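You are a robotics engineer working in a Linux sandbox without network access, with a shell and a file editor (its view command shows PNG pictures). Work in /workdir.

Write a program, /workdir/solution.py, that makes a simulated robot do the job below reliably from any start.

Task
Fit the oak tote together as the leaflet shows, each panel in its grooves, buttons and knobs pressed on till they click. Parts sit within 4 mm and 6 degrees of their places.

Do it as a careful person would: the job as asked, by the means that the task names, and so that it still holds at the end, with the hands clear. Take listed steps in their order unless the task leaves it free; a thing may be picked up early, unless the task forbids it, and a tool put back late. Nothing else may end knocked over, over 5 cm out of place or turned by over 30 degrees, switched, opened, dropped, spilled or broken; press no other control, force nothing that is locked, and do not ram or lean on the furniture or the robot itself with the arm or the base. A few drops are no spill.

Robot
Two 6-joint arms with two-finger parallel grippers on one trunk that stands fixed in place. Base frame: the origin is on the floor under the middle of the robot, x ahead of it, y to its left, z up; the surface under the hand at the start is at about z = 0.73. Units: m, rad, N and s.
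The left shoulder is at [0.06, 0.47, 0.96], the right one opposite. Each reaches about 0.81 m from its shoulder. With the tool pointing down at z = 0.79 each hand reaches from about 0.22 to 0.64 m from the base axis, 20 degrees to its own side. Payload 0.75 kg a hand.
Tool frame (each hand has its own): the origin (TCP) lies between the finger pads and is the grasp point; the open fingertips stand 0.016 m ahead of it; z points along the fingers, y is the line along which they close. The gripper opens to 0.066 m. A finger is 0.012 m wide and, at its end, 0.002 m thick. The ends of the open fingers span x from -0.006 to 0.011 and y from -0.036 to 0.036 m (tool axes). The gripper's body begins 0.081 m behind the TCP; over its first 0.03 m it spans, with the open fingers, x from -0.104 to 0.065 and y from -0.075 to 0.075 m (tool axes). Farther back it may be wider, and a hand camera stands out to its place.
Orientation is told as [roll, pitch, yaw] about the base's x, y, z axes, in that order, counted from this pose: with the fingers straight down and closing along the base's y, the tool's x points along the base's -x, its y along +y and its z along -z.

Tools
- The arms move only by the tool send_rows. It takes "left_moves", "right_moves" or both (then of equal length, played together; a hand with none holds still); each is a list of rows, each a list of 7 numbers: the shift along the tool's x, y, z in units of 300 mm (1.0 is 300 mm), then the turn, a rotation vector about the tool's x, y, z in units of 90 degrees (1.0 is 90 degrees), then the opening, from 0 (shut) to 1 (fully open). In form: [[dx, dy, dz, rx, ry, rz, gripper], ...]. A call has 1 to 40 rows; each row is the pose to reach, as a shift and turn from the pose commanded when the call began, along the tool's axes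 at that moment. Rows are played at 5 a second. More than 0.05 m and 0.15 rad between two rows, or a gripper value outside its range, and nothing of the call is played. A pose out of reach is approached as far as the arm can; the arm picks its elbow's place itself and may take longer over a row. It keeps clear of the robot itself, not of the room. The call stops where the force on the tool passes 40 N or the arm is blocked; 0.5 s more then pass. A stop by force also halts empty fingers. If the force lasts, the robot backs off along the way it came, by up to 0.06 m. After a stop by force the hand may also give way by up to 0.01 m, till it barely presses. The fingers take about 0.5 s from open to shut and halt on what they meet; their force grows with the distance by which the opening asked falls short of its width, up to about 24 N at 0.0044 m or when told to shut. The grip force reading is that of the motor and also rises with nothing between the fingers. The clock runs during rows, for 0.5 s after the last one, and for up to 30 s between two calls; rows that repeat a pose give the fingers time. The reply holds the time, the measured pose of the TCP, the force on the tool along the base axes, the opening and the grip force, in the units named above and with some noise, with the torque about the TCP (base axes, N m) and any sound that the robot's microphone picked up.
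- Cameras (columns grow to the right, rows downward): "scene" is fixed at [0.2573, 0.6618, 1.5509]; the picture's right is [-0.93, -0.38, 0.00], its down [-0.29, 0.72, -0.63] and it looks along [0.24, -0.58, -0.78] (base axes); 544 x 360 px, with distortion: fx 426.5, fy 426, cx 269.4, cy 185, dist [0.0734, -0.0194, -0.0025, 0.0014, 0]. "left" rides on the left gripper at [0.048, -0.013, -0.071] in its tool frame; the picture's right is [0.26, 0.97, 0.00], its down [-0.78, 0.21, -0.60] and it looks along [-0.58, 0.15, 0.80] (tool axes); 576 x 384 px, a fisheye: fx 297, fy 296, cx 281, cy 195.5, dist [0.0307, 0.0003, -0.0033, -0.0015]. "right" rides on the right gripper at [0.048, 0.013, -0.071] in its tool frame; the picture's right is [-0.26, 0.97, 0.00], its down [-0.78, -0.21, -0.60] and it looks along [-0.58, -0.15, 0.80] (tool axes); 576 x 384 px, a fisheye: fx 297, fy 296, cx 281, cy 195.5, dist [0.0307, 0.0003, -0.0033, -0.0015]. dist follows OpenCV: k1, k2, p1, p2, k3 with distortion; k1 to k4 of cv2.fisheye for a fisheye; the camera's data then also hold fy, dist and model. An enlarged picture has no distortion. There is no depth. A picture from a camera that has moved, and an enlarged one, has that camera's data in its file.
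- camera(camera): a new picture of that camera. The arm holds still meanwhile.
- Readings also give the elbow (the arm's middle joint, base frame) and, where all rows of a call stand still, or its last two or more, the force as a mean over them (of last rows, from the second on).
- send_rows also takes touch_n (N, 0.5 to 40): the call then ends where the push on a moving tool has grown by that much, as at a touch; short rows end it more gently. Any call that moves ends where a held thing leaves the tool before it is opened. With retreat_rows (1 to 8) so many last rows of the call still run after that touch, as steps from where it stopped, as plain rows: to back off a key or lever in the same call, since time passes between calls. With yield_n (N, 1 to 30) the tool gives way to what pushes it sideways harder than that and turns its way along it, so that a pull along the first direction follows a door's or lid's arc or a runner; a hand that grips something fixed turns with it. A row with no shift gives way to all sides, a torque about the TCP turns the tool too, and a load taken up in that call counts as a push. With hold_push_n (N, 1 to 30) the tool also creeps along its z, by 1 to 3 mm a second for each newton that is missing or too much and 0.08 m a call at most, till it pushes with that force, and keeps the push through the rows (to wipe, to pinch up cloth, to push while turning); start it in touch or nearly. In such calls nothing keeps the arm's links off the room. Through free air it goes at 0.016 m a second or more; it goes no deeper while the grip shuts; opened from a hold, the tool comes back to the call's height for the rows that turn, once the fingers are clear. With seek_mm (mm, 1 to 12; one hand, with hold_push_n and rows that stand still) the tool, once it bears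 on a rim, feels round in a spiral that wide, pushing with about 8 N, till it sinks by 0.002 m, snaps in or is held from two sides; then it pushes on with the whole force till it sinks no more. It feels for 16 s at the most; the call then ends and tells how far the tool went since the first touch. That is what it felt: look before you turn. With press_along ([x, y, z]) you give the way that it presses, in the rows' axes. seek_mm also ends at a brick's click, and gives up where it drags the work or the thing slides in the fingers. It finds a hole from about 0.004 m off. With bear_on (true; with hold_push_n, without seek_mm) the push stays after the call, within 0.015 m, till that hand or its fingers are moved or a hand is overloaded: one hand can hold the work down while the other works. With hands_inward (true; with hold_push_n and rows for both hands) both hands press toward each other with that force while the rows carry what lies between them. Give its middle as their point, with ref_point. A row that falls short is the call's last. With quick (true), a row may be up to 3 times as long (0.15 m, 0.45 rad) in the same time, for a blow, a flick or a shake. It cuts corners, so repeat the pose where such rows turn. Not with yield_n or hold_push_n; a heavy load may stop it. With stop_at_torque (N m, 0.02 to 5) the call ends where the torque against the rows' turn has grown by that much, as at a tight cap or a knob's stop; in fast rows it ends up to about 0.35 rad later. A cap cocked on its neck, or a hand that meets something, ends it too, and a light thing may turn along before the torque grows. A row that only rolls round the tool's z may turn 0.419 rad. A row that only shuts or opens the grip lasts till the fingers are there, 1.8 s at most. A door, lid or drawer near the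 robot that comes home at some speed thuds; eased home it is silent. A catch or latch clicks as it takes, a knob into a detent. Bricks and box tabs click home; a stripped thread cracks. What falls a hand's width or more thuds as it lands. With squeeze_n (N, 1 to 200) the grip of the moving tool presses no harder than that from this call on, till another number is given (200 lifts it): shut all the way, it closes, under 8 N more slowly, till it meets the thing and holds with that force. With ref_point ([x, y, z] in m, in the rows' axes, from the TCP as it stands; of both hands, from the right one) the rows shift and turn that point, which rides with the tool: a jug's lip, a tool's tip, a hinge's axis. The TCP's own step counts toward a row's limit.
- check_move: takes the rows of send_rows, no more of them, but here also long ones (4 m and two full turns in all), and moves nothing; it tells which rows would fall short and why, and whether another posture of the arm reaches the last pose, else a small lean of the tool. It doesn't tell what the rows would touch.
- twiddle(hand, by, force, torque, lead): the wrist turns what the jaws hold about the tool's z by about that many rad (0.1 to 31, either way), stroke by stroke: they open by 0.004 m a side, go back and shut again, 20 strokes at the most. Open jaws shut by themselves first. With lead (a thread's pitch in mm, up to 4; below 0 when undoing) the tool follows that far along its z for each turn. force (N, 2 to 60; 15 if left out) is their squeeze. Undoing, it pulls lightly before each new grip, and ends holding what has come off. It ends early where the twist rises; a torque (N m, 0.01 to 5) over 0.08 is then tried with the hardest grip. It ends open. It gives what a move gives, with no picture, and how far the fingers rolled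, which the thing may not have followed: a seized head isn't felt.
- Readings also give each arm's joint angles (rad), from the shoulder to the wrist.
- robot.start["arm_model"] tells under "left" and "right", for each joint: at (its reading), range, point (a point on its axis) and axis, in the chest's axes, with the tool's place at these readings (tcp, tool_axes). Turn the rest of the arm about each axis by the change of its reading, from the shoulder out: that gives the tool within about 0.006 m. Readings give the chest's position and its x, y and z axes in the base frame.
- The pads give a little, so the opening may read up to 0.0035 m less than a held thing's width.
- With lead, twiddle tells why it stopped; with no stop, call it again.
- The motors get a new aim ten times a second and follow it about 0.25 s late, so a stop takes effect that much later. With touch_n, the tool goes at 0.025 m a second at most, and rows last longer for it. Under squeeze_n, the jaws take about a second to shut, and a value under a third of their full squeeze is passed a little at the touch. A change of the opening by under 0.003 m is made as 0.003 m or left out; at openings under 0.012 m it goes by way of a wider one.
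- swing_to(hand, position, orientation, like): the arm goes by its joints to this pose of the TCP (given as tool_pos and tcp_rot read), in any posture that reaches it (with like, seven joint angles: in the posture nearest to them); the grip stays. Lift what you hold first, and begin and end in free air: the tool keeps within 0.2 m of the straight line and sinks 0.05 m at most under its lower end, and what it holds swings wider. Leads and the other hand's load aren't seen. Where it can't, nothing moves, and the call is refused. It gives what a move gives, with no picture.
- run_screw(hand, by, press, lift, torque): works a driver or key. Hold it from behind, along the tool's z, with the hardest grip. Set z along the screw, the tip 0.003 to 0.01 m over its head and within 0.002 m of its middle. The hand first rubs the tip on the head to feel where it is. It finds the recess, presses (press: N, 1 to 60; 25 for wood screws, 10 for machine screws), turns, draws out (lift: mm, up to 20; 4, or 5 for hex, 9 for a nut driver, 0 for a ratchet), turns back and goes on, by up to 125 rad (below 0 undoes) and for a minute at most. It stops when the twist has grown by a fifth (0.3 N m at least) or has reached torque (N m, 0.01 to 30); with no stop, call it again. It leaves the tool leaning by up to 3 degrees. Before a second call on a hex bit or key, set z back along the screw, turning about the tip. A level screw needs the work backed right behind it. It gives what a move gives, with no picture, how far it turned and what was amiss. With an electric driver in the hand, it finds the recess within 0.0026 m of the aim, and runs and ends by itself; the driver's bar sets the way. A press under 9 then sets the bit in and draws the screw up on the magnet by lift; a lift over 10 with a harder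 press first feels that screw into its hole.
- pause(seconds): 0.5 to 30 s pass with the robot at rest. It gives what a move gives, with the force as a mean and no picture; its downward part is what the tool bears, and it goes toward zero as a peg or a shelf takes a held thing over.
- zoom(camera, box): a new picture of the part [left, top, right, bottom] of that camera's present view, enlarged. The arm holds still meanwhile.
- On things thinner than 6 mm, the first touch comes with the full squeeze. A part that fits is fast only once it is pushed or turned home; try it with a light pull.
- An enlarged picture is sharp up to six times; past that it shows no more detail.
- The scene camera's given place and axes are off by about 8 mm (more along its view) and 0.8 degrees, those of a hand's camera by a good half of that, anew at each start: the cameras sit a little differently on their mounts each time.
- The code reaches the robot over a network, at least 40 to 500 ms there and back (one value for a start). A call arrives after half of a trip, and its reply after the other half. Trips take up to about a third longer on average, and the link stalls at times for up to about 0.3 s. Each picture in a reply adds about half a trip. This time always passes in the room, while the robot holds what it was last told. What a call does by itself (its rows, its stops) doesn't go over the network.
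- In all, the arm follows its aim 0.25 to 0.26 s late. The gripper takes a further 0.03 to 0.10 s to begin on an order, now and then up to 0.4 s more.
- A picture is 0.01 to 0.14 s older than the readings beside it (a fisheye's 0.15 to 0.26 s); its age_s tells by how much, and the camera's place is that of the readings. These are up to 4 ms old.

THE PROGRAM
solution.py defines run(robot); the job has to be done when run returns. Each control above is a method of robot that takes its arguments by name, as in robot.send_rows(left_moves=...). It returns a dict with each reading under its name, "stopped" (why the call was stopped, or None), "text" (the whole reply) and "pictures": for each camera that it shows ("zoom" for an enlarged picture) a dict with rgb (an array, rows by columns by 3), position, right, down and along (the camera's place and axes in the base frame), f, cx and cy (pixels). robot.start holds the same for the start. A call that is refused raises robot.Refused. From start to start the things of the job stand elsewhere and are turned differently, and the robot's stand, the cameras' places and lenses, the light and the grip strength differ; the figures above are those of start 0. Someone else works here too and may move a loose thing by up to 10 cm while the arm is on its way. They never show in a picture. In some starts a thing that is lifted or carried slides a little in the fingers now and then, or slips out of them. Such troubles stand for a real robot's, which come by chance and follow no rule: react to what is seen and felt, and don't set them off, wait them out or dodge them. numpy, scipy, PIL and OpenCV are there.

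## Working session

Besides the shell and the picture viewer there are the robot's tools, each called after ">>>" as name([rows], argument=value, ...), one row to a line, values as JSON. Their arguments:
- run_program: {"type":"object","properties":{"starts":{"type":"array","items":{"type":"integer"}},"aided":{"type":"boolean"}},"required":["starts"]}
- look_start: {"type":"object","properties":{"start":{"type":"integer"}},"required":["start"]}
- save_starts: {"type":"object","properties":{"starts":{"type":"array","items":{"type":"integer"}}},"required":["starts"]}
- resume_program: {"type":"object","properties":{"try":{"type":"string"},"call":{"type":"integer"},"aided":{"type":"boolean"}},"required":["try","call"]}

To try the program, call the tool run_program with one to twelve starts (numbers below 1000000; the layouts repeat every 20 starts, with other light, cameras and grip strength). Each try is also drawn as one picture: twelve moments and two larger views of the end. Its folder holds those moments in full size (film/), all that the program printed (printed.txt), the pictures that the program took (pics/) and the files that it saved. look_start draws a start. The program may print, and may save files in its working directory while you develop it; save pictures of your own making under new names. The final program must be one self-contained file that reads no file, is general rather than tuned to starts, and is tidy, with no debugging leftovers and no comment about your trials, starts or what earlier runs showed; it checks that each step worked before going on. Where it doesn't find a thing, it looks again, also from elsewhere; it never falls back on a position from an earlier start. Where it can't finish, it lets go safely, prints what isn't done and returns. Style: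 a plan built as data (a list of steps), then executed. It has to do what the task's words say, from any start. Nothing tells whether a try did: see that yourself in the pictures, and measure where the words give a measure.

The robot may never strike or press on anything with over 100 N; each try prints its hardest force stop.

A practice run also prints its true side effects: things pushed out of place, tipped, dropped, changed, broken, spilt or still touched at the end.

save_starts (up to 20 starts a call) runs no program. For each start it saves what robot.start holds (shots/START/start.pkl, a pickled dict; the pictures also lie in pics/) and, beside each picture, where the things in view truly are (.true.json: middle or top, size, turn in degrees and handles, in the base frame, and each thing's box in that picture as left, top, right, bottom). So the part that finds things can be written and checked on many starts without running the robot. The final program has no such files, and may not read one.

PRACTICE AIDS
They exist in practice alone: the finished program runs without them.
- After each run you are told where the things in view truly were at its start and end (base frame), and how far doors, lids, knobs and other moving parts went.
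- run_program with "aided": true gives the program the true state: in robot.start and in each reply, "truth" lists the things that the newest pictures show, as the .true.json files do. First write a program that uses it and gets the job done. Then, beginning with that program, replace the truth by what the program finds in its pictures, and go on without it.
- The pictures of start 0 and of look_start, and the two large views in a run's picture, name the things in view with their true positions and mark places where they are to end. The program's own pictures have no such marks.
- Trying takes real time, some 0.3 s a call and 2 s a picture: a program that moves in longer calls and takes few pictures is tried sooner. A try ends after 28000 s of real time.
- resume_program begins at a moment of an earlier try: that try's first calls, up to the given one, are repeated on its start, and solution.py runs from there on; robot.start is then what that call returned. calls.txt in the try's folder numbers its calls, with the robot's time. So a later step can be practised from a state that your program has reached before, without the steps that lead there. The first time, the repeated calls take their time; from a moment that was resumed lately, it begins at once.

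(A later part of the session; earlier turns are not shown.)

```bash
cd /workdir && cat src/e_arm.py src/i_hands.py
```

```text
# --------------------------------------------------------------------------------------
# One arm: its calibration, its motions and its camera
# --------------------------------------------------------------------------------------
class Trouble(Exception):
    """A step did not go as planned."""


SAG = np.array([[0, -9, 5, 0, 0, 0], [0, 55, 0, 0, 50, 0]]) * 1e-3      # rad a joint gives: fixed, per metre of lever
STICK = np.array([[3, 6, 5.5, 4, 3.5, 4], [0, 11, 0, 0, 0, 0]]) * 1e-3   # rad it trails its command, likewise
GIVE = np.array([0, 2.4, 3.0, 10, 10, 0]) * 1e-3                         # rad it gives for each N m
HOVER = 2.2 * MM


def camera_mount(side):
    axes = np.array([[0.256 * side, -0.7755, -0.577], [0.9667, 0.206 * side, 0.152 * side], [0, -0.5967, 0.8025]])
    return pose(nearest_rotation(axes), (0.0483, -0.0128 * side, -0.0712))


class Arm:
    """Postures q are joint readings; poses are where the tool truly is, as far as the calibration knows."""

    def __init__(self, robot, name):
        self.robot, self.name, self.side = robot, name, 1 if name == "left" else -1
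        self.chain = Chain(robot.start["arm_model"][name], np.array(robot.start["chest position"]))
        self.errors = np.zeros(12)
        self.told_mount = self.mount = camera_mount(self.side)
        self.lens = Picture(robot.start["pictures"][name])
        self.opening = FULL_GAP
        self.held, self.hold, self.snaps = None, None, 0
        self.note(robot.start)
        self.rest()

    def note(self, reply):
        self.reply = reply
        turn = Rotation.from_euler("xyz", reply[self.name + "_tcp_rot"]).as_matrix() @ TOOL_DOWN
        self.q = self.chain.solve(pose(turn, reply[self.name + "_tool_pos"]))
        self.gap = reply[self.name + "_finger_gap"]

    def rest(self):
        """Takes the present posture as the wanted one, after a call that ended on its own terms."""
        self.want, self.drive, self.trim = self.q, np.zeros(6), np.zeros(6)
        self.aim = self.command(self.q)

    def command(self, q):
        """The pose to ask for so that the joints, with their sag and friction, come to rest at q."""
        lever = -self.chain.jacobian(q)[2]
        stick = STICK[0] + STICK[1] * np.abs(lever)
        return self.chain.tool(q + self.trim - SAG[0] - SAG[1] * lever + stick * self.drive)

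    def footing(self):
        return twist(self.errors[:6], self.chain.shoulder)

    def tool(self, q=None):
        return self.footing() @ self.chain.tool((self.q if q is None else q) + self.errors[6:])

    def posture(self, T):
        return self.chain.solve(inv(self.footing()) @ T) - self.errors[6:]

    def room(self, T):
        return self.chain.room(self.posture(T))

    def boxes(self, q, gap=None, load=True):
        fore, tool, _ = self.chain.frames(q + self.errors[6:])
        hand = hand_boxes(max(self.gap, self.opening) if gap is None else gap)
        if load and self.held:
            hand += self.held.shape.bulk.at(self.hold)
        return hand.at(self.footing() @ tool) + FOREARM.bulk.at(self.footing() @ fore)

    def solids(self, q):
        """The hand and forearm, as things that hide others."""
        fore, tool, _ = self.chain.frames(q + self.errors[6:])
        fore, tool = self.footing() @ fore, self.footing() @ tool
        return [(BODY, tool), (FOREARM, fore)] + [(FINGERS[k], tool @ shift(y=(k - 0.5) * self.gap)) for k in (0, 1)]

    def send(self, aims):
        """Plays commanded poses, one a row, and tells why the call was stopped, if it was."""
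        steps = inv(self.aim) @ np.array(aims)
        rows = np.column_stack([steps[:, :3, 3] / 0.3, rotvec(steps) / (math.pi / 2),
                                np.full(len(steps), self.opening / FULL_GAP)])
        try:
            self.note(self.robot.send_rows(**{self.name + "_moves": rows.tolist()}))
        except self.robot.Refused as refusal:
            self.want, self.drive = self.q, np.zeros(6)
            raise Trouble(f"a move of the {self.name} hand was refused: {refusal}")
        self.aim = aims[-1]
        if self.held:
            self.held.T = self.tool() @ self.hold
        self.snaps += any("snap" in line or "click" in line for line in self.reply["text"].split("\n") if "heard" in line)
        if self.reply["stopped"] or "out of reach" in self.reply["text"]:
            self.rest()
        return self.reply["stopped"]

    def follow(self, path, pace, learn=0.5):
        """Runs through the postures with a soft start and a softer end; `pace` is the longest row at each."""
        pace, path = np.broadcast_to(pace, len(path)), np.vstack([self.want, path])
        T = self.chain.tool(path)
        lengths = np.maximum(np.linalg.norm(np.diff(T[:, :3, 3], axis=0), axis=1), 0.3 * turn_between(T[1:], T[:-1]))
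        run = np.r_[0, np.cumsum(np.maximum(lengths, 0.25 * np.abs(np.diff(path, axis=0)).max(1)) + 1e-9)]
        done, aims = 0.0, []
        while done < run[-1]:
            done = min(run[-1], done + min(np.interp(done, run[1:], pace), 6 * MM + done, 0.45 * (run[-1] - done) + 0.6 * MM))
            q = np.array([np.interp(done, run, path[:, j]) for j in range(6)])
            self.drive = np.clip(self.drive + (q - self.want) / 2e-3, -1, 1)
            self.want = q
            aims.append(self.command(q))
        aims.append(aims[-1])
        for part in np.array_split(np.array(aims), -(-len(aims) // 40)):
            if self.send(part):
                return self.reply["stopped"]
        self.trim += learn * (self.want - self.q)
        return None

    def straight(self, *poses):
        """Postures along straight lines from the wanted pose through the given ones."""
        out, last = [], self.tool(self.want)
        for T in poses:
            n = 1 + int(max(norm(T[:3, 3] - last[:3, 3]) / 0.008, turn_between(T, last) / 0.04))
            out += [blend(last, T, (k + 1) / n) for k in range(n)]
            last = T
        return self.posture(np.array(out))

    def slide(self, *poses, pace=0.012, learn=0.5):
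        path = self.straight(*poses)
        if self.chain.room(path).min() < -0.16 or np.abs(np.diff(np.vstack([self.want, path]), axis=0)).max() > 0.6:
            raise Trouble(f"the {self.name} hand cannot go straight there")
        return self.follow(path, pace, learn)

    def steps_to(self, T, point):
        """Joint steps that bring a point of the tool to its place at T, without and with the turn, and the rates."""
        tool = self.tool()
        here = apply(tool, point)
        J = lever_to(tool[:3, 3], here) @ self.chain.jacobian(self.q + self.errors[6:])
        miss = np.r_[apply(T, point) - here, rotvec(T @ inv(tool))]
        return np.r_[np.linalg.solve(J[:3, :3], miss[:3]), 0, 0, 0], np.linalg.solve(J, miss), J

    def edge_in(self, T, point, tolerance, turn):
        """Works the joints against their friction till the shoulder alone would lower a point of the tool to its
        place at T. `tolerance` is a matrix that scales a level miss to the miss allowed."""
        push, ramp = np.zeros(6), np.zeros(6)
        for attempt in range(16):
            step, full, J = self.steps_to(T, point)
            rates = J[:2, [0, 2]] - np.outer(J[:2, 1], J[2, [0, 2]]) / J[2, 1]
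            misses = tolerance @ rates * step[[0, 2]] / (1 + (attempt / 12) ** 2)
            height = -step[1] * J[2, 1] - step[2] * J[2, 2]
            turned = turn_between(T, self.tool()) > turn * (1 + attempt / 5)
            if height < -1.5 * MM or not turned and norm(misses.sum(1)) < 1 and 0.6 * MM < height < 4 * MM:
                return
            step = full if turned else step
            step[1] += HOVER / J[2, 1]
            size = np.linalg.norm(misses, axis=0)
            on = np.r_[size[0] > 0.5, not 0.9 * MM < height < 3.6 * MM, size[1] > 0.5, np.abs(step[3:]) > 0.4 * turn]
            ramp = np.where(np.sign(step) * on == push, ramp + 0.25, 0)
            push = np.sign(step) * on
            self.drive, self.want = push * (0.7 + ramp), self.q + step * on
            if self.send([self.command(self.want)] * 2):
                return

    def plunge(self, T, point, depth):
        """Lowers a point of the tool by the shoulder alone, gently; tells how far below its place at T it got."""
        start, rate = self.q, self.steps_to(T, point)[2][2, 1]
        sunk = lambda: apply(T, point)[2] - apply(self.tool(), point)[2]
        way, self.drive = depth - sunk(), np.eye(6)[1]
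        for extra in (0, 3 * MM, 6 * MM):
            shares = (1, 1) if extra else (0.25, 0.5, 0.75, 1, 1)
            if self.send([self.command(start - self.drive * s * (way + extra) / rate) for s in shares]):
                break
            if sunk() > depth - MM:
                break
        self.want = self.q
        return sunk()

    def bear_down(self, T, point, most, done):
        """Pushes a point of the tool down along the upright line through its place at T, harder step by step, till
        `done` accepts its height above that place or the force reaches `most`; then eases off."""
        height = lambda: apply(self.tool(), point)[2] - apply(T, point)[2]
        lever = -self.steps_to(T, point)[2][2]
        self.drive = np.sign(lever) * (np.abs(lever) > 0.04)
        for force in np.arange(2, most + 1, 2.0):
            q = self.posture(moved(T, UP * height())) + GIVE * lever * force
            if self.send([self.command(q)] * 2) or done(height()):
                break
        self.want, self.drive = self.q, np.zeros(6)
        self.send([blend(self.aim, self.command(self.q), share) for share in (0.5, 1, 1)])

    def grip(self, opening, rows=4):
        self.opening = float(np.clip(opening, 0, FULL_GAP))
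        return self.send([self.aim] * rows)

    def picture(self, points=None, margin=0.01):
        """A whole picture, or an enlarged one that takes in the points with a margin about them."""
        if points is None:
            data = self.robot.camera(camera=self.name)["pictures"][self.name]
        else:
            P = apply(inv(self.tool() @ self.mount), np.reshape(points, (-1, 3)))
            depth = np.maximum(P[:, 2:], 0.5 * np.linalg.norm(P, axis=1, keepdims=True))
            lo, hi = ((P[:, :2] - margin) / depth).min(0), ((P[:, :2] + margin) / depth).max(0)
            (u, v), half = (lo + hi) / 2, min((hi - lo).max() / 2, 1.1)
            ends = self.lens.pixels([[u - half, v, 1], [u + half, v, 1]])
            left = int(np.clip(ends[0, 0], 0, self.lens.w - 100))
            right = int(np.clip(ends[1, 0], left + 100, self.lens.w))
            row = int(np.clip(ends[:, 1].mean(), 12, self.lens.h - 12))
            data = self.robot.zoom(camera=self.name, box=[left, row - 10, right, row + 10])["pictures"]["zoom"]
        pic = Picture(data)
        pic.arm, pic.gap, pic.q = self, self.gap, self.chain.solve(pic.told @ inv(self.told_mount))
        self.correct(pic)
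        if self.held:
            self.held.T = self.tool(pic.q) @ self.hold
        return pic

    def correct(self, pic):
        pic.T = self.tool(pic.q) @ self.mount
        pic.screens = [(FINGERS[k], inv(self.mount) @ shift(y=(k - 0.5) * pic.gap)) for k in (0, 1)]

    def find_mount(self, pics):
        """Finds where the camera sits on the hand from the fingers' edges in its pictures."""
        for pic in pics:
            pic.T, pic.screens = self.told_mount, []
        found = Fit(pics, [(finger_edges(pics[0].gap), np.eye(4))], [], self.told_mount[:3, 3], spread(3.5, 0.5), 200)
        self.mount = inv(found.motion) @ self.told_mount
        for pic in pics:
            self.correct(pic)
        return found


class Calibration:
    """Finds both arms' errors from sightings of level landmarks on the mat, and the landmarks' places with them."""

    def __init__(self, arms):
        self.arms, self.landmarks, self.sightings = arms, [], []

    def add(self, pic, landmark, found, seen):
        if landmark not in self.landmarks:
            self.landmarks.append(landmark)
        tcp = pic.arm.tool(pic.q)[:3, 3]
        cov = carried(np.linalg.inv(found.info + np.linalg.inv(spread(50, 10))), found.pivot, tcp) + spread(0.25, 0.06)
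        self.sightings.append((pic.arm, pic.q, landmark, inv(pic.T) @ seen, np.linalg.inv(cov)))

    def solve(self):
        """The unknowns are each arm's footing and joint offsets, the mat's height and each landmark's place on it."""
        deviations = np.r_[[6 * MM] * 3, 0.4 * DEG, 0.4 * DEG, 0.2 * DEG, [0.7 * DEG] * 3, 2 * DEG, 2.5 * DEG, 4 * DEG]
        free = np.ones(1 + 3 * len(self.landmarks))
        prior = np.r_[deviations, deviations, free] ** -2.0
        for _ in range(6):
            H, g = np.diag(prior), -prior * np.r_[self.arms[0].errors, self.arms[1].errors, 0 * free]
            for arm, q, landmark, seen, info in self.sightings:
                tool, k, n = arm.tool(q), 12 * self.arms.index(arm), 25 + 3 * self.landmarks.index(landmark)
                r = untwist(tool @ arm.mount @ seen @ inv(landmark.T), tool[:3, 3])
                J = np.zeros((6, len(prior)))
                J[:, k:k + 6] = lever_to(arm.chain.shoulder, tool[:3, 3])
                J[:, k + 6:k + 12] = arm.chain.jacobian(q + arm.errors[6:])
                J[:, [n, n + 1, 24, n + 2]] = -lever_to(landmark.T[:3, 3], tool[:3, 3])[:, [0, 1, 2, 5]]
                W = J.T @ info / math.sqrt(1 + r @ info @ r / 30)
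                H += W @ J
                g -= W @ r
            step = np.linalg.solve(H, g)
            for k, arm in enumerate(self.arms):
                arm.errors = arm.errors + step[12 * k:12 * k + 12]
            for landmark, (x, y, yaw) in zip(self.landmarks, step[25:].reshape(-1, 3)):
                landmark.T = upright(landmark.T[:3, 3] + (x, y, step[24]), yaw_of(landmark.T) + yaw)


# --------------------------------------------------------------------------------------
# Looking closely, picking up, handing over and letting go
# --------------------------------------------------------------------------------------
class Lost(Trouble):
    """A part is not where it was taken to be."""

    def __init__(self, thing, why):
        super().__init__(f"the {thing.kind} {why}")
        self.thing = thing


GONE = 0.17   # a thing of whose edges a picture shows less than this share is not there


class Hands:
    def __init__(self, room):
        self.room, self.planner = room, Planner(room)

    def locate(self, thing, pics, cov, pivot=None, guesses=100):
        """Fits a thing to the pictures, without changing where it is taken to be."""
        solids = self.room.solids(pics[0].arm, [thing])
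        return Fit(pics, [thing.solid()], solids, thing.middle() if pivot is None else pivot, cov, guesses)

    def read_grooves(self, thing, pics):
        for pic in pics if thing.kind in GROOVES else ():
            thing.signs += groove_signs(pic, thing, self.room.solids(pic.arm, [thing]))

    def check_hold(self, arm):
        thing = arm.held
        if arm.gap < 0.6 * HANDLING[thing.kind].width(inv(arm.hold)) - MM:
            arm.held = None
            raise Lost(thing, "is not between the fingers")

    def inspect(self, arm, pic=None):
        """Finds how the held part sits between the pads."""
        self.check_hold(arm)
        thing = arm.held
        pic = pic or arm.picture(thing.corners())
        tool = arm.tool(pic.q)
        thing.T = tool @ arm.hold
        fits = [self.locate(thing, [pic], spread((slid, 0.4, slid), (0.6, pivoted, 0.6), tool), apply(tool, PINCH), 200)
                for slid, pivoted in ((1.5, 2), (5, 9))]
        found = fits[fits[1].support > 1.12 * fits[0].support]
        thing.T = found.motion @ thing.T
        arm.hold = inv(tool) @ thing.T
        self.read_grooves(thing, [pic] * (found.score > 0.3))
        return found

    def sight(self, arm, thing):
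        """Makes sure that a loose part and its neighbours are still there, and finds closely how it lies."""
        room, close = self.room, 0.025 + thing.size() / 2
        pics = [look_at(room, arm, thing.middle(), 0.3, 0, 20, 0.2)]
        for other in room.standing() if pics[0] else ():
            solids = room.solids(arm, [other])
            if other.kind in KIT and not other.placed and showing(pics[0], other, solids) > 0.7:
                if best_fit(pics, solids, other.kind, [other.T], spread(1.5, 1))[0] < GONE:
                    raise Lost(other, "is no longer where it was seen")
        pics += [look_at(room, arm, thing.middle(), 0.19, swing, 28, close) for swing in (-40, 40)]
        pics, solids = [pic for pic in pics if pic], room.solids(arm, [thing])
        if thing.kind in TINTS:
            poses = [thing.T] + [T for T in cap_poses(room, thing.kind, thing.middle()) if T[:3, 2] @ thing.T[:3, 2] > 0.8]
        else:
            poses = thing.T @ (turns(12) if thing.kind in TWINS and thing.T[2, 2] < 0.95 else TWINS.get(thing.kind, turns(1)))
        score, T = best_fit(pics, solids, thing.kind, poses, spread(2, 2 if thing.T[2, 2] > 0.99 else 5), 80)
        if pics and score < 0.35:
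            raise Lost(thing, "is not where it was seen")
        thing.move_to(T)
        thing.checked = True
        self.read_grooves(thing, pics)

    def take(self, arm, thing, G, doubt, closing=PLAIN):
        """Goes to a part, looks at it closely and shuts the fingers on it; gives its pose in the hand."""
        how = HANDLING[thing.kind]
        self.room.set_opening(arm, how.opening(G, closing))
        self.room.go(arm, backed(closing.tool(thing.T @ G), STANDOFF))
        found = self.locate(thing, [arm.picture(thing.corners(), 0.018)], doubt, guesses=150)
        if found.score < 0.3:
            raise Lost(thing, "is not where it was seen")
        thing.T = found.motion @ thing.T
        T = closing.tool(thing.T @ G)
        astray = lambda: norm(apply(arm.tool(), PINCH) - apply(T, PINCH))
        stopped = arm.slide(backed(T, 0.03), backed(T, 0.014), learn=0.7) or arm.slide(T, learn=0.7)
        for _ in range(2):
            stopped = stopped or 1.5 * MM < astray() < 6 * MM and arm.slide(T, learn=0.7)
        hold = closing.skew @ inv(arm.tool()) @ thing.T
        hold[1, 3] = inv(G)[1, 3]
        if stopped or astray() > 4 * MM or arm.grip(0, 5) or abs(arm.gap - how.width(G)) > 4 * MM:
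            arm.grip(how.opening(G, closing), 3)
            arm.trim = np.zeros(6)
            arm.slide(backed(arm.tool(), STANDOFF))
            raise Trouble(f"the {arm.name} hand did not get hold of the {thing.kind}")
        return hold

    def pick(self, arm, thing, G, closing):
        T, thing.checked = closing.tool(thing.T @ G), False
        self.room.make_way(arm, [T, backed(T, STANDOFF)])
        arm.hold = self.take(arm, thing, G, spread((2, 2, 1.2), (1.2, 1.2, 2.5)), closing)
        arm.held = thing
        arm.slide(moved(arm.tool(arm.want), UP * self.room.way_up(thing, HANDLING[thing.kind].lift)))
        self.inspect(arm)

    def let_go(self, arm):
        """Opens the fingers and draws the hand back."""
        opening, arm.held = HANDLING[arm.held.kind].opening(inv(arm.hold)), None
        arm.want, arm.drive = arm.q, np.zeros(6)
        arm.grip(arm.gap + 5 * MM, 3)
        arm.grip(opening, 1)
        arm.slide(backed(arm.tool(), STANDOFF))

    def set_down(self, arm, released, resting):
        """Lowers the held part to the pose `released` and lets go of it there."""
        thing = arm.held
        self.room.make_way(arm, [released @ inv(arm.hold)])
        self.room.go(arm, moved(released, UP * 0.025) @ inv(arm.hold))
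        self.inspect(arm)
        T = released @ inv(arm.hold)
        arm.slide(moved(T, UP * 6 * MM), learn=0.8)
        for lower in (0, MM, 2.5 * MM):
            arm.slide(moved(T, -UP * lower), pace=3 * MM, learn=0)
            if thing.T[2, 3] < released[2, 3] + 0.4 * MM:
                break
        thing.T = moved(resting, (thing.T - released)[:3, 3] * (1, 1, 0))
        self.let_go(arm)

    def hand_over(self, giver, G, place):
        """Brings the held part to `place`, where the other hand takes it by grasp G."""
        taker, thing = self.room.other(giver), giver.held
        T = place @ inv(giver.hold)
        self.room.make_way(giver, [T])
        self.room.go(giver, T)
        self.check_hold(giver)
        hold = self.take(taker, thing, G, spread(2.5, 1.5))
        self.let_go(giver)
        taker.held, taker.hold = thing, hold
        self.inspect(taker)

    def push(self, thing, most, done):
        """Presses on the top of a part with shut fingers; see Arm.bear_down."""
        room, options = self.room, []
        top = lambda: apply(thing.T, UP * thing.shape.extent[:, 2].max())
        turned = np.array([grasp((0, 0, 0), heading, tilt) for heading in range(0, 360, 15) for tilt in (5, 20, 35, 50, 62)])
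        tools = pose(turned, top() - turned[:, :3, :3] @ TIP)
        for arm in room.idle():
            q = arm.posture(np.array([tools, moved(tools, UP * 0.03), backed(moved(tools, UP * 0.01), STANDOFF)]))
            spare, gap = arm.chain.room(q).min(0), arm.boxes(q, 0, False).gap(room.obstacles(without=[thing]), 0.012).min(0)
            costs = 3 * (1 + turned[:, 2, 2]) + 2 * np.maximum(1 - spare / 0.3, 0) ** 2 + 0.1 * np.abs(q[0] - arm.q).sum(1)
            costs[(spare < -0.05) | (gap < MM) | (arm.boxes(q[2], FULL_GAP).gap(room.obstacles()) < 5 * MM)] = NEVER
            options.append((costs.min(), arm, tools[costs.argmin()]))
        cost, arm, T = min(options, key=first)
        if cost >= NEVER:
            raise Trouble(f"no hand can press on the {thing.kind}")
        room.make_way(arm, [T, backed(T, STANDOFF)])
        room.set_opening(arm, FULL_GAP)
        room.go(arm, backed(moved(T, UP * 0.01), STANDOFF))
        thing.T = self.locate(thing, [arm.picture(thing.corners(), 0.018)], spread((1.5, 1.5, 0.8), 0.7)).motion @ thing.T
        T = pose(T, top() - T[:3, :3] @ TIP)
        room.set_opening(arm, 0)
        room.go(arm, backed(moved(T, UP * 0.01), STANDOFF))
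        arm.slide(moved(T, UP * 0.01), learn=0.8)
        arm.slide(moved(T, UP * HOVER), pace=3 * MM)
        arm.edge_in(T, TIP, np.eye(2) / MM, 2 * DEG)
        arm.bear_down(T, TIP, most, lambda height: done(arm, height))
        arm.slide(moved(T, UP * 0.01), backed(moved(T, UP * 0.01), STANDOFF))
        room.set_opening(arm, FULL_GAP)
        return arm
```

```bash
cd /workdir && cat src/j_job.py
```

```text
# --------------------------------------------------------------------------------------
# The plan, in the leaflet's order
# --------------------------------------------------------------------------------------
class Step:
    """One part to fit. `place` is its pose on the base board; each of `mates` names the part that takes it, the
    point of the new part that enters first, and how high above its place the new part then is."""

    def __init__(self, name, kind, place, mates, tolerance, clicks=False):
        self.name, self.kind, self.place, self.mates, self.clicks = name, kind, place, mates, clicks
        self.tolerance = np.array(tolerance) * MM
        self.rise = max(height for _, _, height in mates)


def leaflet_plan():
    rows, sides, half = {"far": 1, "near": -1}, {"left": 1, "right": -1}, PITCH / 2
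    tenon = [("base", (0, 0, -TENON_LENGTH), TENON_LENGTH)]
    end, low, middle = half - POST_HALF + GROOVE_DEPTH / 2, -PANEL_HEIGHT / 2, PANEL_HEIGHT / 2
    corners = [(f"{row} {side}", x * half, y * PITCH) for row, x in rows.items() for side, y in sides.items()]
    plan = [Step(f"{row} tall post", "tall post", upright((x * half, 0, 0), math.pi / 2), tenon, (0.7, 0.7))
            for row, x in rows.items()]
    plan += [Step(f"{corner} post", "corner post", upright((x, y, 0), math.atan2(-y / 2, -x) - math.pi / 4), tenon,
                  (0.7, 0.7)) for corner, x, y in corners]
    plan += [Step(f"{corner} panel", "panel", upright((x, y / 2, middle), math.copysign(math.pi / 2, y)),
                  [(f"{corner.split()[0]} tall post", (-end, 0, low), TALL_BODY),
                   (f"{corner} post", (end, 0, low), CORNER_BODY)], (0.5, 0.3)) for corner, x, y in corners]
    plan += [Step(f"{side} end panel", "panel", upright((0, y * PITCH, middle)),
                  [(f"{row} {side} post", (x * end, 0, low), CORNER_BODY) for row, x in rows.items()], (0.5, 0.3))
             for side, y in sides.items()]
    plan += [Step(f"{corner} button", "button", shift(x, y, CORNER_BODY),
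                  [(f"{corner} post", (0, 0, 0), CORNER_TOP - CORNER_BODY)], (0.5, 0.5), True) for corner, x, y in corners]
    plan += [Step("bar", "bar", shift(z=TALL_BODY + BAR_HALF[2]),
                  [(f"{row} tall post", (x * half, 0, -BAR_HALF[2]), TALL_TOP - TALL_BODY) for row, x in rows.items()],
                  (0.5, 0.5))]
    plan += [Step(f"{row} knob", "knob", shift(x * half, 0, TALL_BODY + 2 * BAR_HALF[2]),
                  [(f"{row} tall post", (0, 0, 0), TALL_TOP - TALL_BODY - 2 * BAR_HALF[2])], (0.5, 0.5), True)
             for row, x in rows.items()]
    return plan


PANEL_HEIGHT, CLEARANCE = 71 * MM, 12 * MM
PLAN = leaflet_plan()
PLACES = {"base": np.eye(4), **{step.name: step.place for step in PLAN}}


# --------------------------------------------------------------------------------------
# Fitting one held part to the tote
# --------------------------------------------------------------------------------------
class Fitting:
    def __init__(self, job, step, arm, alike, drop):
        self.job, self.room, self.hands, self.step, self.arm = job, job.room, job.hands, step, arm
        self.thing, self.drop, self.watcher, self.looks = arm.held, drop, None, 0
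        arm.hold = arm.hold @ inv(alike)
        self.thing.T = arm.tool() @ arm.hold
        self.mates = [job.tote[name] for name, _, _ in step.mates]
        self.leads = np.array([point for _, point, _ in step.mates], float)
        self.heights = np.array([height for _, _, height in step.mates])
        self.openings = [apply(inv(PLACES[name]) @ step.place, point) + UP * height for name, point, height in step.mates]

    def mouths(self):
        return np.array([apply(mate.T, point) for mate, point in zip(self.mates, self.openings)])

    def goal(self):
        """The part's pose when it is home, from where its mates stand."""
        base, mouths = self.job.tote["base"].T, self.mouths()
        R = (base @ self.step.place)[:3, :3]
        if len(mouths) > 1:
            wanted, listed = mouths[1] - mouths[0], R @ (self.leads[1] - self.leads[0])
            R = about(2, math.atan2(wanted[1], wanted[0]) - math.atan2(listed[1], listed[0])) @ R
        return pose(R, np.mean(mouths - np.outer(self.heights, base[:3, 2]) - self.leads @ R.T, 0))

    def tool_at(self, height, goal=None):
        return (self.goal() if goal is None else goal) @ shift(z=height) @ inv(self.arm.hold)

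    def misses(self):
        """Where the part's leading points are from their mouths, in the part's axes."""
        return (apply(self.thing.T, self.leads) - self.mouths()) @ self.goal()[:3, :3]

    def look(self, which):
        """Measures the part against its mates, with the working hand's camera and the watching one."""
        room, arm, thing, base = self.room, self.arm, self.thing, self.job.tote["base"]
        self.job.level_tote()
        mouths = self.mouths()
        pivot, posts = mouths[which].mean(0), [mate for mate in self.mates if mate is not base]
        around = (mouths[which, None] + np.array(square(0, 0, 0.03)) @ np.eye(2, 3)).reshape(-1, 3)
        corners = thing.corners()
        corners[:, 2] = np.minimum(corners[:, 2], pivot[2] + 0.05)
        pics = [arm.picture(np.vstack([around, corners]), 0.01)]
        if self.watcher:
            pics.append(self.watcher.picture(np.vstack([around, mouths, thing.corners()]), 0.025))
        self.hands.inspect(arm, pics[0])
        tool = arm.tool(pics[0].q)
        slid = 0.7 if self.looks else 2.0
        self.looks += 1
        priors = {"tote": carried(spread((slid, slid, 0.7), (0.15, 0.15, 0.35 * slid)), base.T[:3, 3], pivot),
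                  "watcher": spread(1.2, 0.25),
                  thing: carried(spread((1.2, 0.4, 1.2), (0.5, 1.5, 0.5), tool), apply(tool, PINCH), pivot)}
        priors.update({post: carried(spread((0.6, 0.6, 0.15), (0.5, 0.5, 2.5)), post.T[:3, 3], pivot) for post in posts})
        belief = Belief(pivot, priors)
        rest = [part for part in self.job.tote.values() if part not in posts]
        self.scores, shown = [], Counter()
        for pic, extra in zip(pics, ((), ("watcher",))):
            for things, names in [(rest, ("tote",))] + [([post], ("tote", post)) for post in posts] + [([thing], (thing,))]:
                found = belief.observe(pic, [one.solid() for one in things], names + extra, room.solids(pic.arm, things))
                self.scores.append(found.score)
                shown[names[-1]] = max(shown[names[-1]], found.score)
        for part in self.job.tote.values():
            part.T = belief.motion("tote", part) @ part.T
        thing.T = belief.motion(thing) @ thing.T
        arm.hold = inv(tool) @ thing.T
        self.belief, self.pics = belief, pics
        self.hands.read_grooves(thing, pics[1:])
        if thing.misturned():
            raise Trouble(f"the grooves of the {thing.kind} face the wrong way")
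        for (name, _, _), mate in zip(self.step.mates, self.mates):
            if self.looks > 1 and mate in posts and shown[mate] < 0.27 and not mate.checked:
                mate.checked = True
                self.job.home.remove(name)
                raise Trouble(f"the {name} does not show in its place")

    def enter(self, which):
        """Gets the leading points numbered `which`, which are level with each other, into their mouths."""
        arm, height = self.arm, self.heights[which[0]]
        for attempt in range(8):
            arm.slide(self.tool_at(height + 9 * MM))
            self.look(which)
            goal = self.goal()
            goal = moved(goal, np.mean(self.mouths()[which] - apply(goal @ shift(z=height), self.leads[which]), 0))
            goal = goal @ shift(*(attempt > 1) * 0.7 * MM * about(2, 2.4 * attempt)[0])
            T, point = self.tool_at(height, goal), apply(arm.hold, self.leads[which].mean(0))
            if turn_between(T, arm.tool()) > 3 * DEG or norm(self.misses()[which, :2].mean(0)) > 5 * MM:
                continue
            arm.slide(moved(T, UP * HOVER), pace=3 * MM)
            arm.edge_in(T, point, goal[:2, :2].T / self.step.tolerance[:, None], (0.4 if len(which) > 1 else 0.8) * DEG)
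            arm.plunge(T, point, 5 * MM)
            self.look(which)
            if self.misses()[which, 2].max() < -2 * MM:
                return
        raise Trouble(f"the {self.step.name} does not go in")

    def seat(self):
        """Lowers the part to its place, or as far as the hand can follow it."""
        for extra in (0,) if self.drop else (0, 2 * MM, 4 * MM):
            self.arm.slide(self.tool_at(self.drop - extra), pace=6 * MM, learn=0)
            if (self.misses()[:, 2] + self.heights).min() < MM:
                return

    def press(self):
        """Presses the held button or knob on till it clicks or begins to slide in the fingers."""
        arm = self.arm
        arm.bear_down(self.tool_at(0), arm.hold[:3, 3], 16, lambda height: arm.snaps or height < -2 * MM)

    def run(self):
        """Brings the part to its place and lets go of it there."""
        room, arm, step = self.room, self.arm, self.step
        poses = [self.tool_at(height) for height in np.linspace(step.rise + CLEARANCE, self.drop, 4)]
        poses.append(backed(poses[-1], STANDOFF))
        room.make_way(arm, poses)
        room.go(arm, poses[0])
        self.hands.check_hold(arm)
        mouths, arm.snaps = self.mouths(), 0
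        if room.watch(room.other(arm), np.vstack([mouths + UP * MM, mouths + UP * 8 * MM]), poses):
            self.watcher = room.other(arm)
        try:
            for height in sorted(set(self.heights), reverse=True):
                self.enter(np.flatnonzero(self.heights == height))
        except Trouble:
            arm.slide(moved(arm.tool(), UP * max(CLEARANCE - self.misses()[:, 2].min(), 0)))
            raise
        self.press() if step.clicks else self.seat()
        self.hands.let_go(arm)


# --------------------------------------------------------------------------------------
# The whole job
# --------------------------------------------------------------------------------------
class Pick:
    """What picking one part up with one arm costs for each listed grasp, and how the fingers then close."""

    def __init__(self, thing, arm, costs, closings):
        self.thing, self.arm, self.costs, self.closings = thing, arm, costs, closings


class Job:
    def __init__(self, robot):
        self.room = Room(robot)
        self.hands, self.tote, self.home = Hands(self.room), {}, set()
        self.planner, self.floor, self.fetched, self.astray = self.hands.planner, None, None, None
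        self.near, self.troubles = self.room.arms, 0
        self.moves, self.failures, self.presses = Counter(), Counter(), Counter()

    def look_over(self):
        """Calibrates the arms and finds everything on the table."""
        calibration, pics = calibrate(self.room)
        base = self.tote["base"] = calibration.landmarks[0]
        survey(self.room, calibration, pics + look_round(self.room, base))
        self.floor = base.T[2, 3]
        look_for_missing(self.room)

    def level_tote(self):
        """Stands the fitted parts upright on the level board again, each where it was last seen on it."""
        seen = self.tote["base"].T
        base = upright((*seen[:2, 3], self.floor), yaw_of(seen))
        for name, part in self.tote.items():
            T = inv(seen) @ part.T
            part.T = base @ upright((*T[:2, 3], PLACES[name][2, 3]), yaw_of(T))

    def whim(self, costs):
        """The costs, shaken the more the more has gone wrong, so that a move which failed is not made for ever."""
        return costs + self.troubles * np.random.default_rng(self.troubles).random(np.shape(costs))

    def obstacles_after(self, kind, thing):
        """What will stand about a loose thing once all parts of a kind, and all parts before them, are fitted."""
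        steps = PLAN[:max(k for k, step in enumerate(PLAN) if step.kind == kind) + 1]
        fitted = [one for one in self.room.things if any(one.kind == step.kind for step in steps)]
        tote = sum((SHAPES[step.kind].bulk.at(self.tote["base"].T @ step.place) for step in steps), Boxes())
        return self.room.obstacles(without=fitted + [thing]) + tote

    def hemmed_in(self, step):
        """A loose part that the growing tote will make hard to pick up, and that will not be easier to fetch later."""
        for thing in self.room.things:
            if thing.kind in KIT and thing.kind not in HOLDERS and not thing.placed and thing.judged != step.kind:
                later = self.planner.easiest_pick(thing, self.obstacles_after(thing.kind, thing))
                if later > 4:
                    now = self.planner.easiest_pick(thing, self.room.obstacles(without=[thing]))
                    if now < min(later - 1.5, NEVER - 2, self.planner.easiest_pick(thing, self.obstacles_after(step.kind, thing)) + 0.5):
                        return thing
                thing.judged = step.kind
        return None

    def for_later(self, thing):
        """The values of grasps and the obstacles by which to choose where a part is to wait for its turn."""
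        values = {arm: np.minimum(HANDLING[thing.kind].costs, PASSING) for arm in self.room.arms}
        return values, self.room.obstacles(without=[thing]) + self.obstacles_after(thing.kind, thing)

    def by_resting(self, picks, values, obstacles, best):
        """The best of `best` and those picks after which the part is set down, as (cost, pick, grasp number)."""
        options = [(costs[g], pick, g) for pick in picks for costs in [self.whim(pick.costs)]
                   for g in np.flatnonzero(costs < NEVER)]
        tried = []
        for cost, pick, g in sorted(options, key=first):
            how, G = HANDLING[pick.thing.kind], HANDLING[pick.thing.kind].G[g]
            sort = (pick, round(3 * math.acos(np.clip(G[2, 2], -1, 1))))
            if len(tried) < 6 and sort not in tried and any(how.restings(G)):
                tried.append(sort)
                total, released, _ = self.planner.resting_place(pick.arm, pick.thing, G, values, obstacles(pick.thing), best[0] - cost - 0.5)
                if released is not None:
                    best = (cost + total, pick, g)
        return best

    def start_on(self, pick, g):
        """Picks a part up, or first looks at it closely."""
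        thing = pick.thing
        if thing.checked or in_holder(thing) and not self.troubles:
            self.hands.pick(pick.arm, thing, HANDLING[thing.kind].G[g], pick.closings[g])
        else:
            self.hands.sight(pick.arm, thing)

    def picks(self, things):
        return [Pick(thing, arm, *self.planner.picks(arm, thing, self.room.obstacles(without=[thing]), 1.2 - 2 * self.troubles))
                for thing in things for arm in self.room.arms]

    def fetch(self, step, thing):
        """Picks up a part that is to wait for its turn elsewhere."""
        values, obstacles = self.for_later(thing)
        _, pick, g = self.by_resting(self.picks([thing]), values, lambda _: obstacles, (NEVER, None, None))
        if pick is None:
            thing.judged = step.kind
        else:
            self.fetched = thing
            self.start_on(pick, g)

    def put_by(self, arm):
        """Sets the held part down where it can be picked up when its turn comes."""
        _, released, resting = self.planner.resting_place(arm, arm.held, inv(arm.hold), *self.for_later(arm.held))
        if released is None:
            raise Trouble(f"no room to set the {arm.held.kind} down")
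        self.hands.set_down(arm, released, resting)
        self.fetched = None

    def pick_up(self, step, direct):
        """Picks up the loose part that is easiest to bring to the step's place."""
        room = self.room
        picks = self.picks(thing for thing in room.all(step.kind) if not thing.placed)
        if not picks:
            look_for_missing(room)
            raise Trouble(f"no {step.kind} was to be seen")
        for pick in picks:
            pick.costs[:] += 2 * (not pick.thing.checked)
        least = min(costs.min() for costs in direct.values()) + min(pick.costs.min() for pick in picks)
        for handovers in range(3):
            values = self.planner.values(step.kind, direct, handovers)
            totals = self.whim(np.array([pick.costs + values[pick.arm] for pick in picks]))
            if totals.min() < least + (handovers + 1) * PASSING:
                break
        k, g = np.unravel_index(totals.argmin(), totals.shape)
        cost, pick, g = self.by_resting(picks, values, lambda thing: room.obstacles(without=[thing]), (min(totals.min(), NEVER), picks[k], g))
        if cost >= NEVER:
            raise Trouble(f"no grasp brings a {step.kind} to its place")
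        self.start_on(pick, g)

    def carry_on(self, step, arm, goal, direct):
        """Fits the held part, or passes it on or sets it down if that leads there more easily."""
        planner, how, thing, G = self.planner, HANDLING[step.kind], arm.held, inv(arm.hold)
        self.hands.check_hold(arm)
        fitting = self.whim(planner.fits(arm, thing, G[None], goal, step.rise + CLEARANCE)[..., 0] + how.cost(G))
        easiest = min(fitting.min() - 2, NEVER - 2)
        if easiest > PASSING + min(costs.min() for costs in direct.values()):
            values = planner.values(step.kind, direct, 1)
            passing = self.whim(how.passes_from(G) + values[self.room.other(arm)])
            cost, released, resting = planner.resting_place(arm, thing, G, values, self.room.obstacles(without=[thing]), easiest)
            for k in np.argsort(passing)[:20]:
                place = planner.meeting(arm, thing, G, how.G[k]) if passing[k] < cost else None
                if place is not None:
                    return self.hands.hand_over(arm, how.G[k], place)
            if released is not None:
                return self.hands.set_down(arm, released, resting)
        if fitting.min() >= NEVER:
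            raise Trouble(f"no grasp brings the {step.kind} to its place")
        drop, way = np.unravel_index(fitting.argmin(), fitting.shape)
        Fitting(self, step, arm, how.alike[way], how.drops[drop]).run()
        self.tote[step.name], thing.placed, thing.clicked = thing, True, arm.snaps > 0
        self.near = [arm, self.room.other(arm)]

    def measure(self, step):
        """Looks at a fitted part; gives its pose, counted from where it belongs."""
        room, thing, base = self.room, self.tote[step.name], self.tote["base"]
        self.level_tote()
        rest, pics = [part for part in self.tote.values() if part is not thing], []
        for arm in (arm for arm in self.near if not arm.held):
            eye = arm.tool() @ arm.mount
            sight = thing.middle() - eye[:3, 3]
            if norm(sight) < 0.45 and unit(sight) @ eye[:3, 2] > 0.6:
                pics.append(arm.picture(thing.corners(), 0.05))
        while len(pics) < 2:
            arm = min(room.idle(), key=lambda arm: norm(thing.middle() - arm.chain.shoulder))
            pics.append(look_at(room, arm, thing.middle(), 0.22, 70 * len(pics) - 35, 50, 0.04 + thing.size() / 2))
        pics = [pic for pic in pics if pic]
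        for pic in pics:
            found = Fit([pic], [part.solid() for part in rest], room.solids(pic.arm, rest), thing.middle(), spread(1.5, 0.3))
            pic.T = inv(found.motion) @ pic.T
        place = base.T @ step.place
        poses = [moved(thing.T, UP * height) for height in np.arange(0, min(step.rise, CORNER_BODY) + 3 * MM, 7 * MM)]
        score, T = best_fit(pics, [one.solid() for one in room.standing([thing])], step.kind, poses, spread((1, 1, 2.5), 1), 60)
        if score < 0.25:
            raise Lost(thing, "is not in its place")
        thing.T = T
        self.hands.read_grooves(thing, pics)
        return inv(place) @ T

    def make_sure(self, step):
        """Checks that a fitted part is home, and presses on it if it is not."""
        thing, off = self.tote[step.name], self.measure(step)
        height, pressed = off[2, 3], self.presses[step.name]
        askew = norm(off[:2, 3]) > 4 * MM or off[2, 2] < math.cos(8 * DEG) or thing.misturned()
        if not askew and height < 1.8 * MM and (thing.clicked or not step.clicks or pressed > 1):
            return self.home.add(step.name)
        if askew or pressed > 2 or height > min(step.rise, CORNER_BODY) - MM:
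            self.strike_out(thing)
            raise Trouble(f"the {step.name} does not sit right")
        self.presses[step.name] += 1
        if step.clicks:
            for arm in self.room.arms:
                arm.snaps = 0
            arm = self.hands.push(thing, 30, lambda arm, above: arm.snaps or above < -height - 4 * MM)
            thing.clicked = thing.clicked or arm.snaps > 0
        else:
            arm = self.hands.push(thing, 8 + height / MM / 2, lambda arm, above: above < 0.5 * MM - height)
        self.near = [arm, self.room.other(arm)]

    def advance(self, step):
        """Makes the next move of a step."""
        self.renumber()
        if step.name in self.tote:
            return self.make_sure(step)
        holder = next((arm for arm in self.room.arms if arm.held), None)
        if holder and (holder.held is self.fetched or holder.held.kind != step.kind):
            return self.put_by(holder)
        urgent = None if holder else self.hemmed_in(step)
        if urgent:
            return self.fetch(step, urgent)
        goal, self.fetched = self.tote["base"].T @ step.place, None
        direct = self.planner.direct(Thing(step.kind, goal), goal, step.rise + CLEARANCE)
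        self.carry_on(step, holder, goal, direct) if holder else self.pick_up(step, direct)

    def renumber(self):
        """Turns the loose posts, as they are taken to be, to where their grooves were seen."""
        for thing in (thing for thing in self.room.things if not thing.placed):
            turn = turns(4)[thing.misturned()]
            thing.move_to(thing.T @ turn)
            for arm in (arm for arm in self.room.arms if arm.held is thing):
                arm.hold = arm.hold @ turn

    def strike_out(self, thing):
        """Counts a part as a loose one again."""
        thing.placed = thing.checked = False
        for name in [name for name, part in self.tote.items() if part is thing]:
            del self.tote[name], self.presses[name]
            self.home.discard(name)

    def do(self, step):
        """Makes one move of a step, and copes with what goes wrong in it."""
        self.troubles = self.failures[step.name]
        self.moves[step.name] += 1
        if self.troubles > 7 or self.moves[step.name] > 40:
            raise Trouble(f"the {step.name} failed too often")
        try:
            if self.astray is not None:
                near, self.astray = self.astray, None
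                look_for_missing(self.room, near)
            self.advance(step)
        except Trouble as trouble:
            print(f"{step.name}: {trouble}")
            self.failures[step.name] += 1
            if isinstance(trouble, Lost) and not any(arm.held is trouble.thing for arm in self.room.arms):
                self.strike_out(trouble.thing)
                self.room.things.remove(trouble.thing)
                self.astray = trouble.thing.middle()

    def pending(self):
        return [step for step in PLAN if step.name not in self.home]

    def finish(self):
        """Sets down whatever a hand still holds, and takes both hands clear."""
        for arm in self.room.arms:
            try:
                if arm.held:
                    self.put_by(arm)
                self.room.park(arm)
            except Trouble as trouble:
                print(f"The {arm.name} hand stays where it is: {trouble}")


def run(robot):
    job = Job(robot)
    try:
        job.look_over()
        while job.pending():
            job.do(job.pending()[0])
        print("The tote is fitted together.")
    except (Trouble, robot.Refused) as trouble:
        print(f"Stopped: {trouble}. Not done:", ", ".join(step.name for step in job.pending()))
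    job.finish()
```

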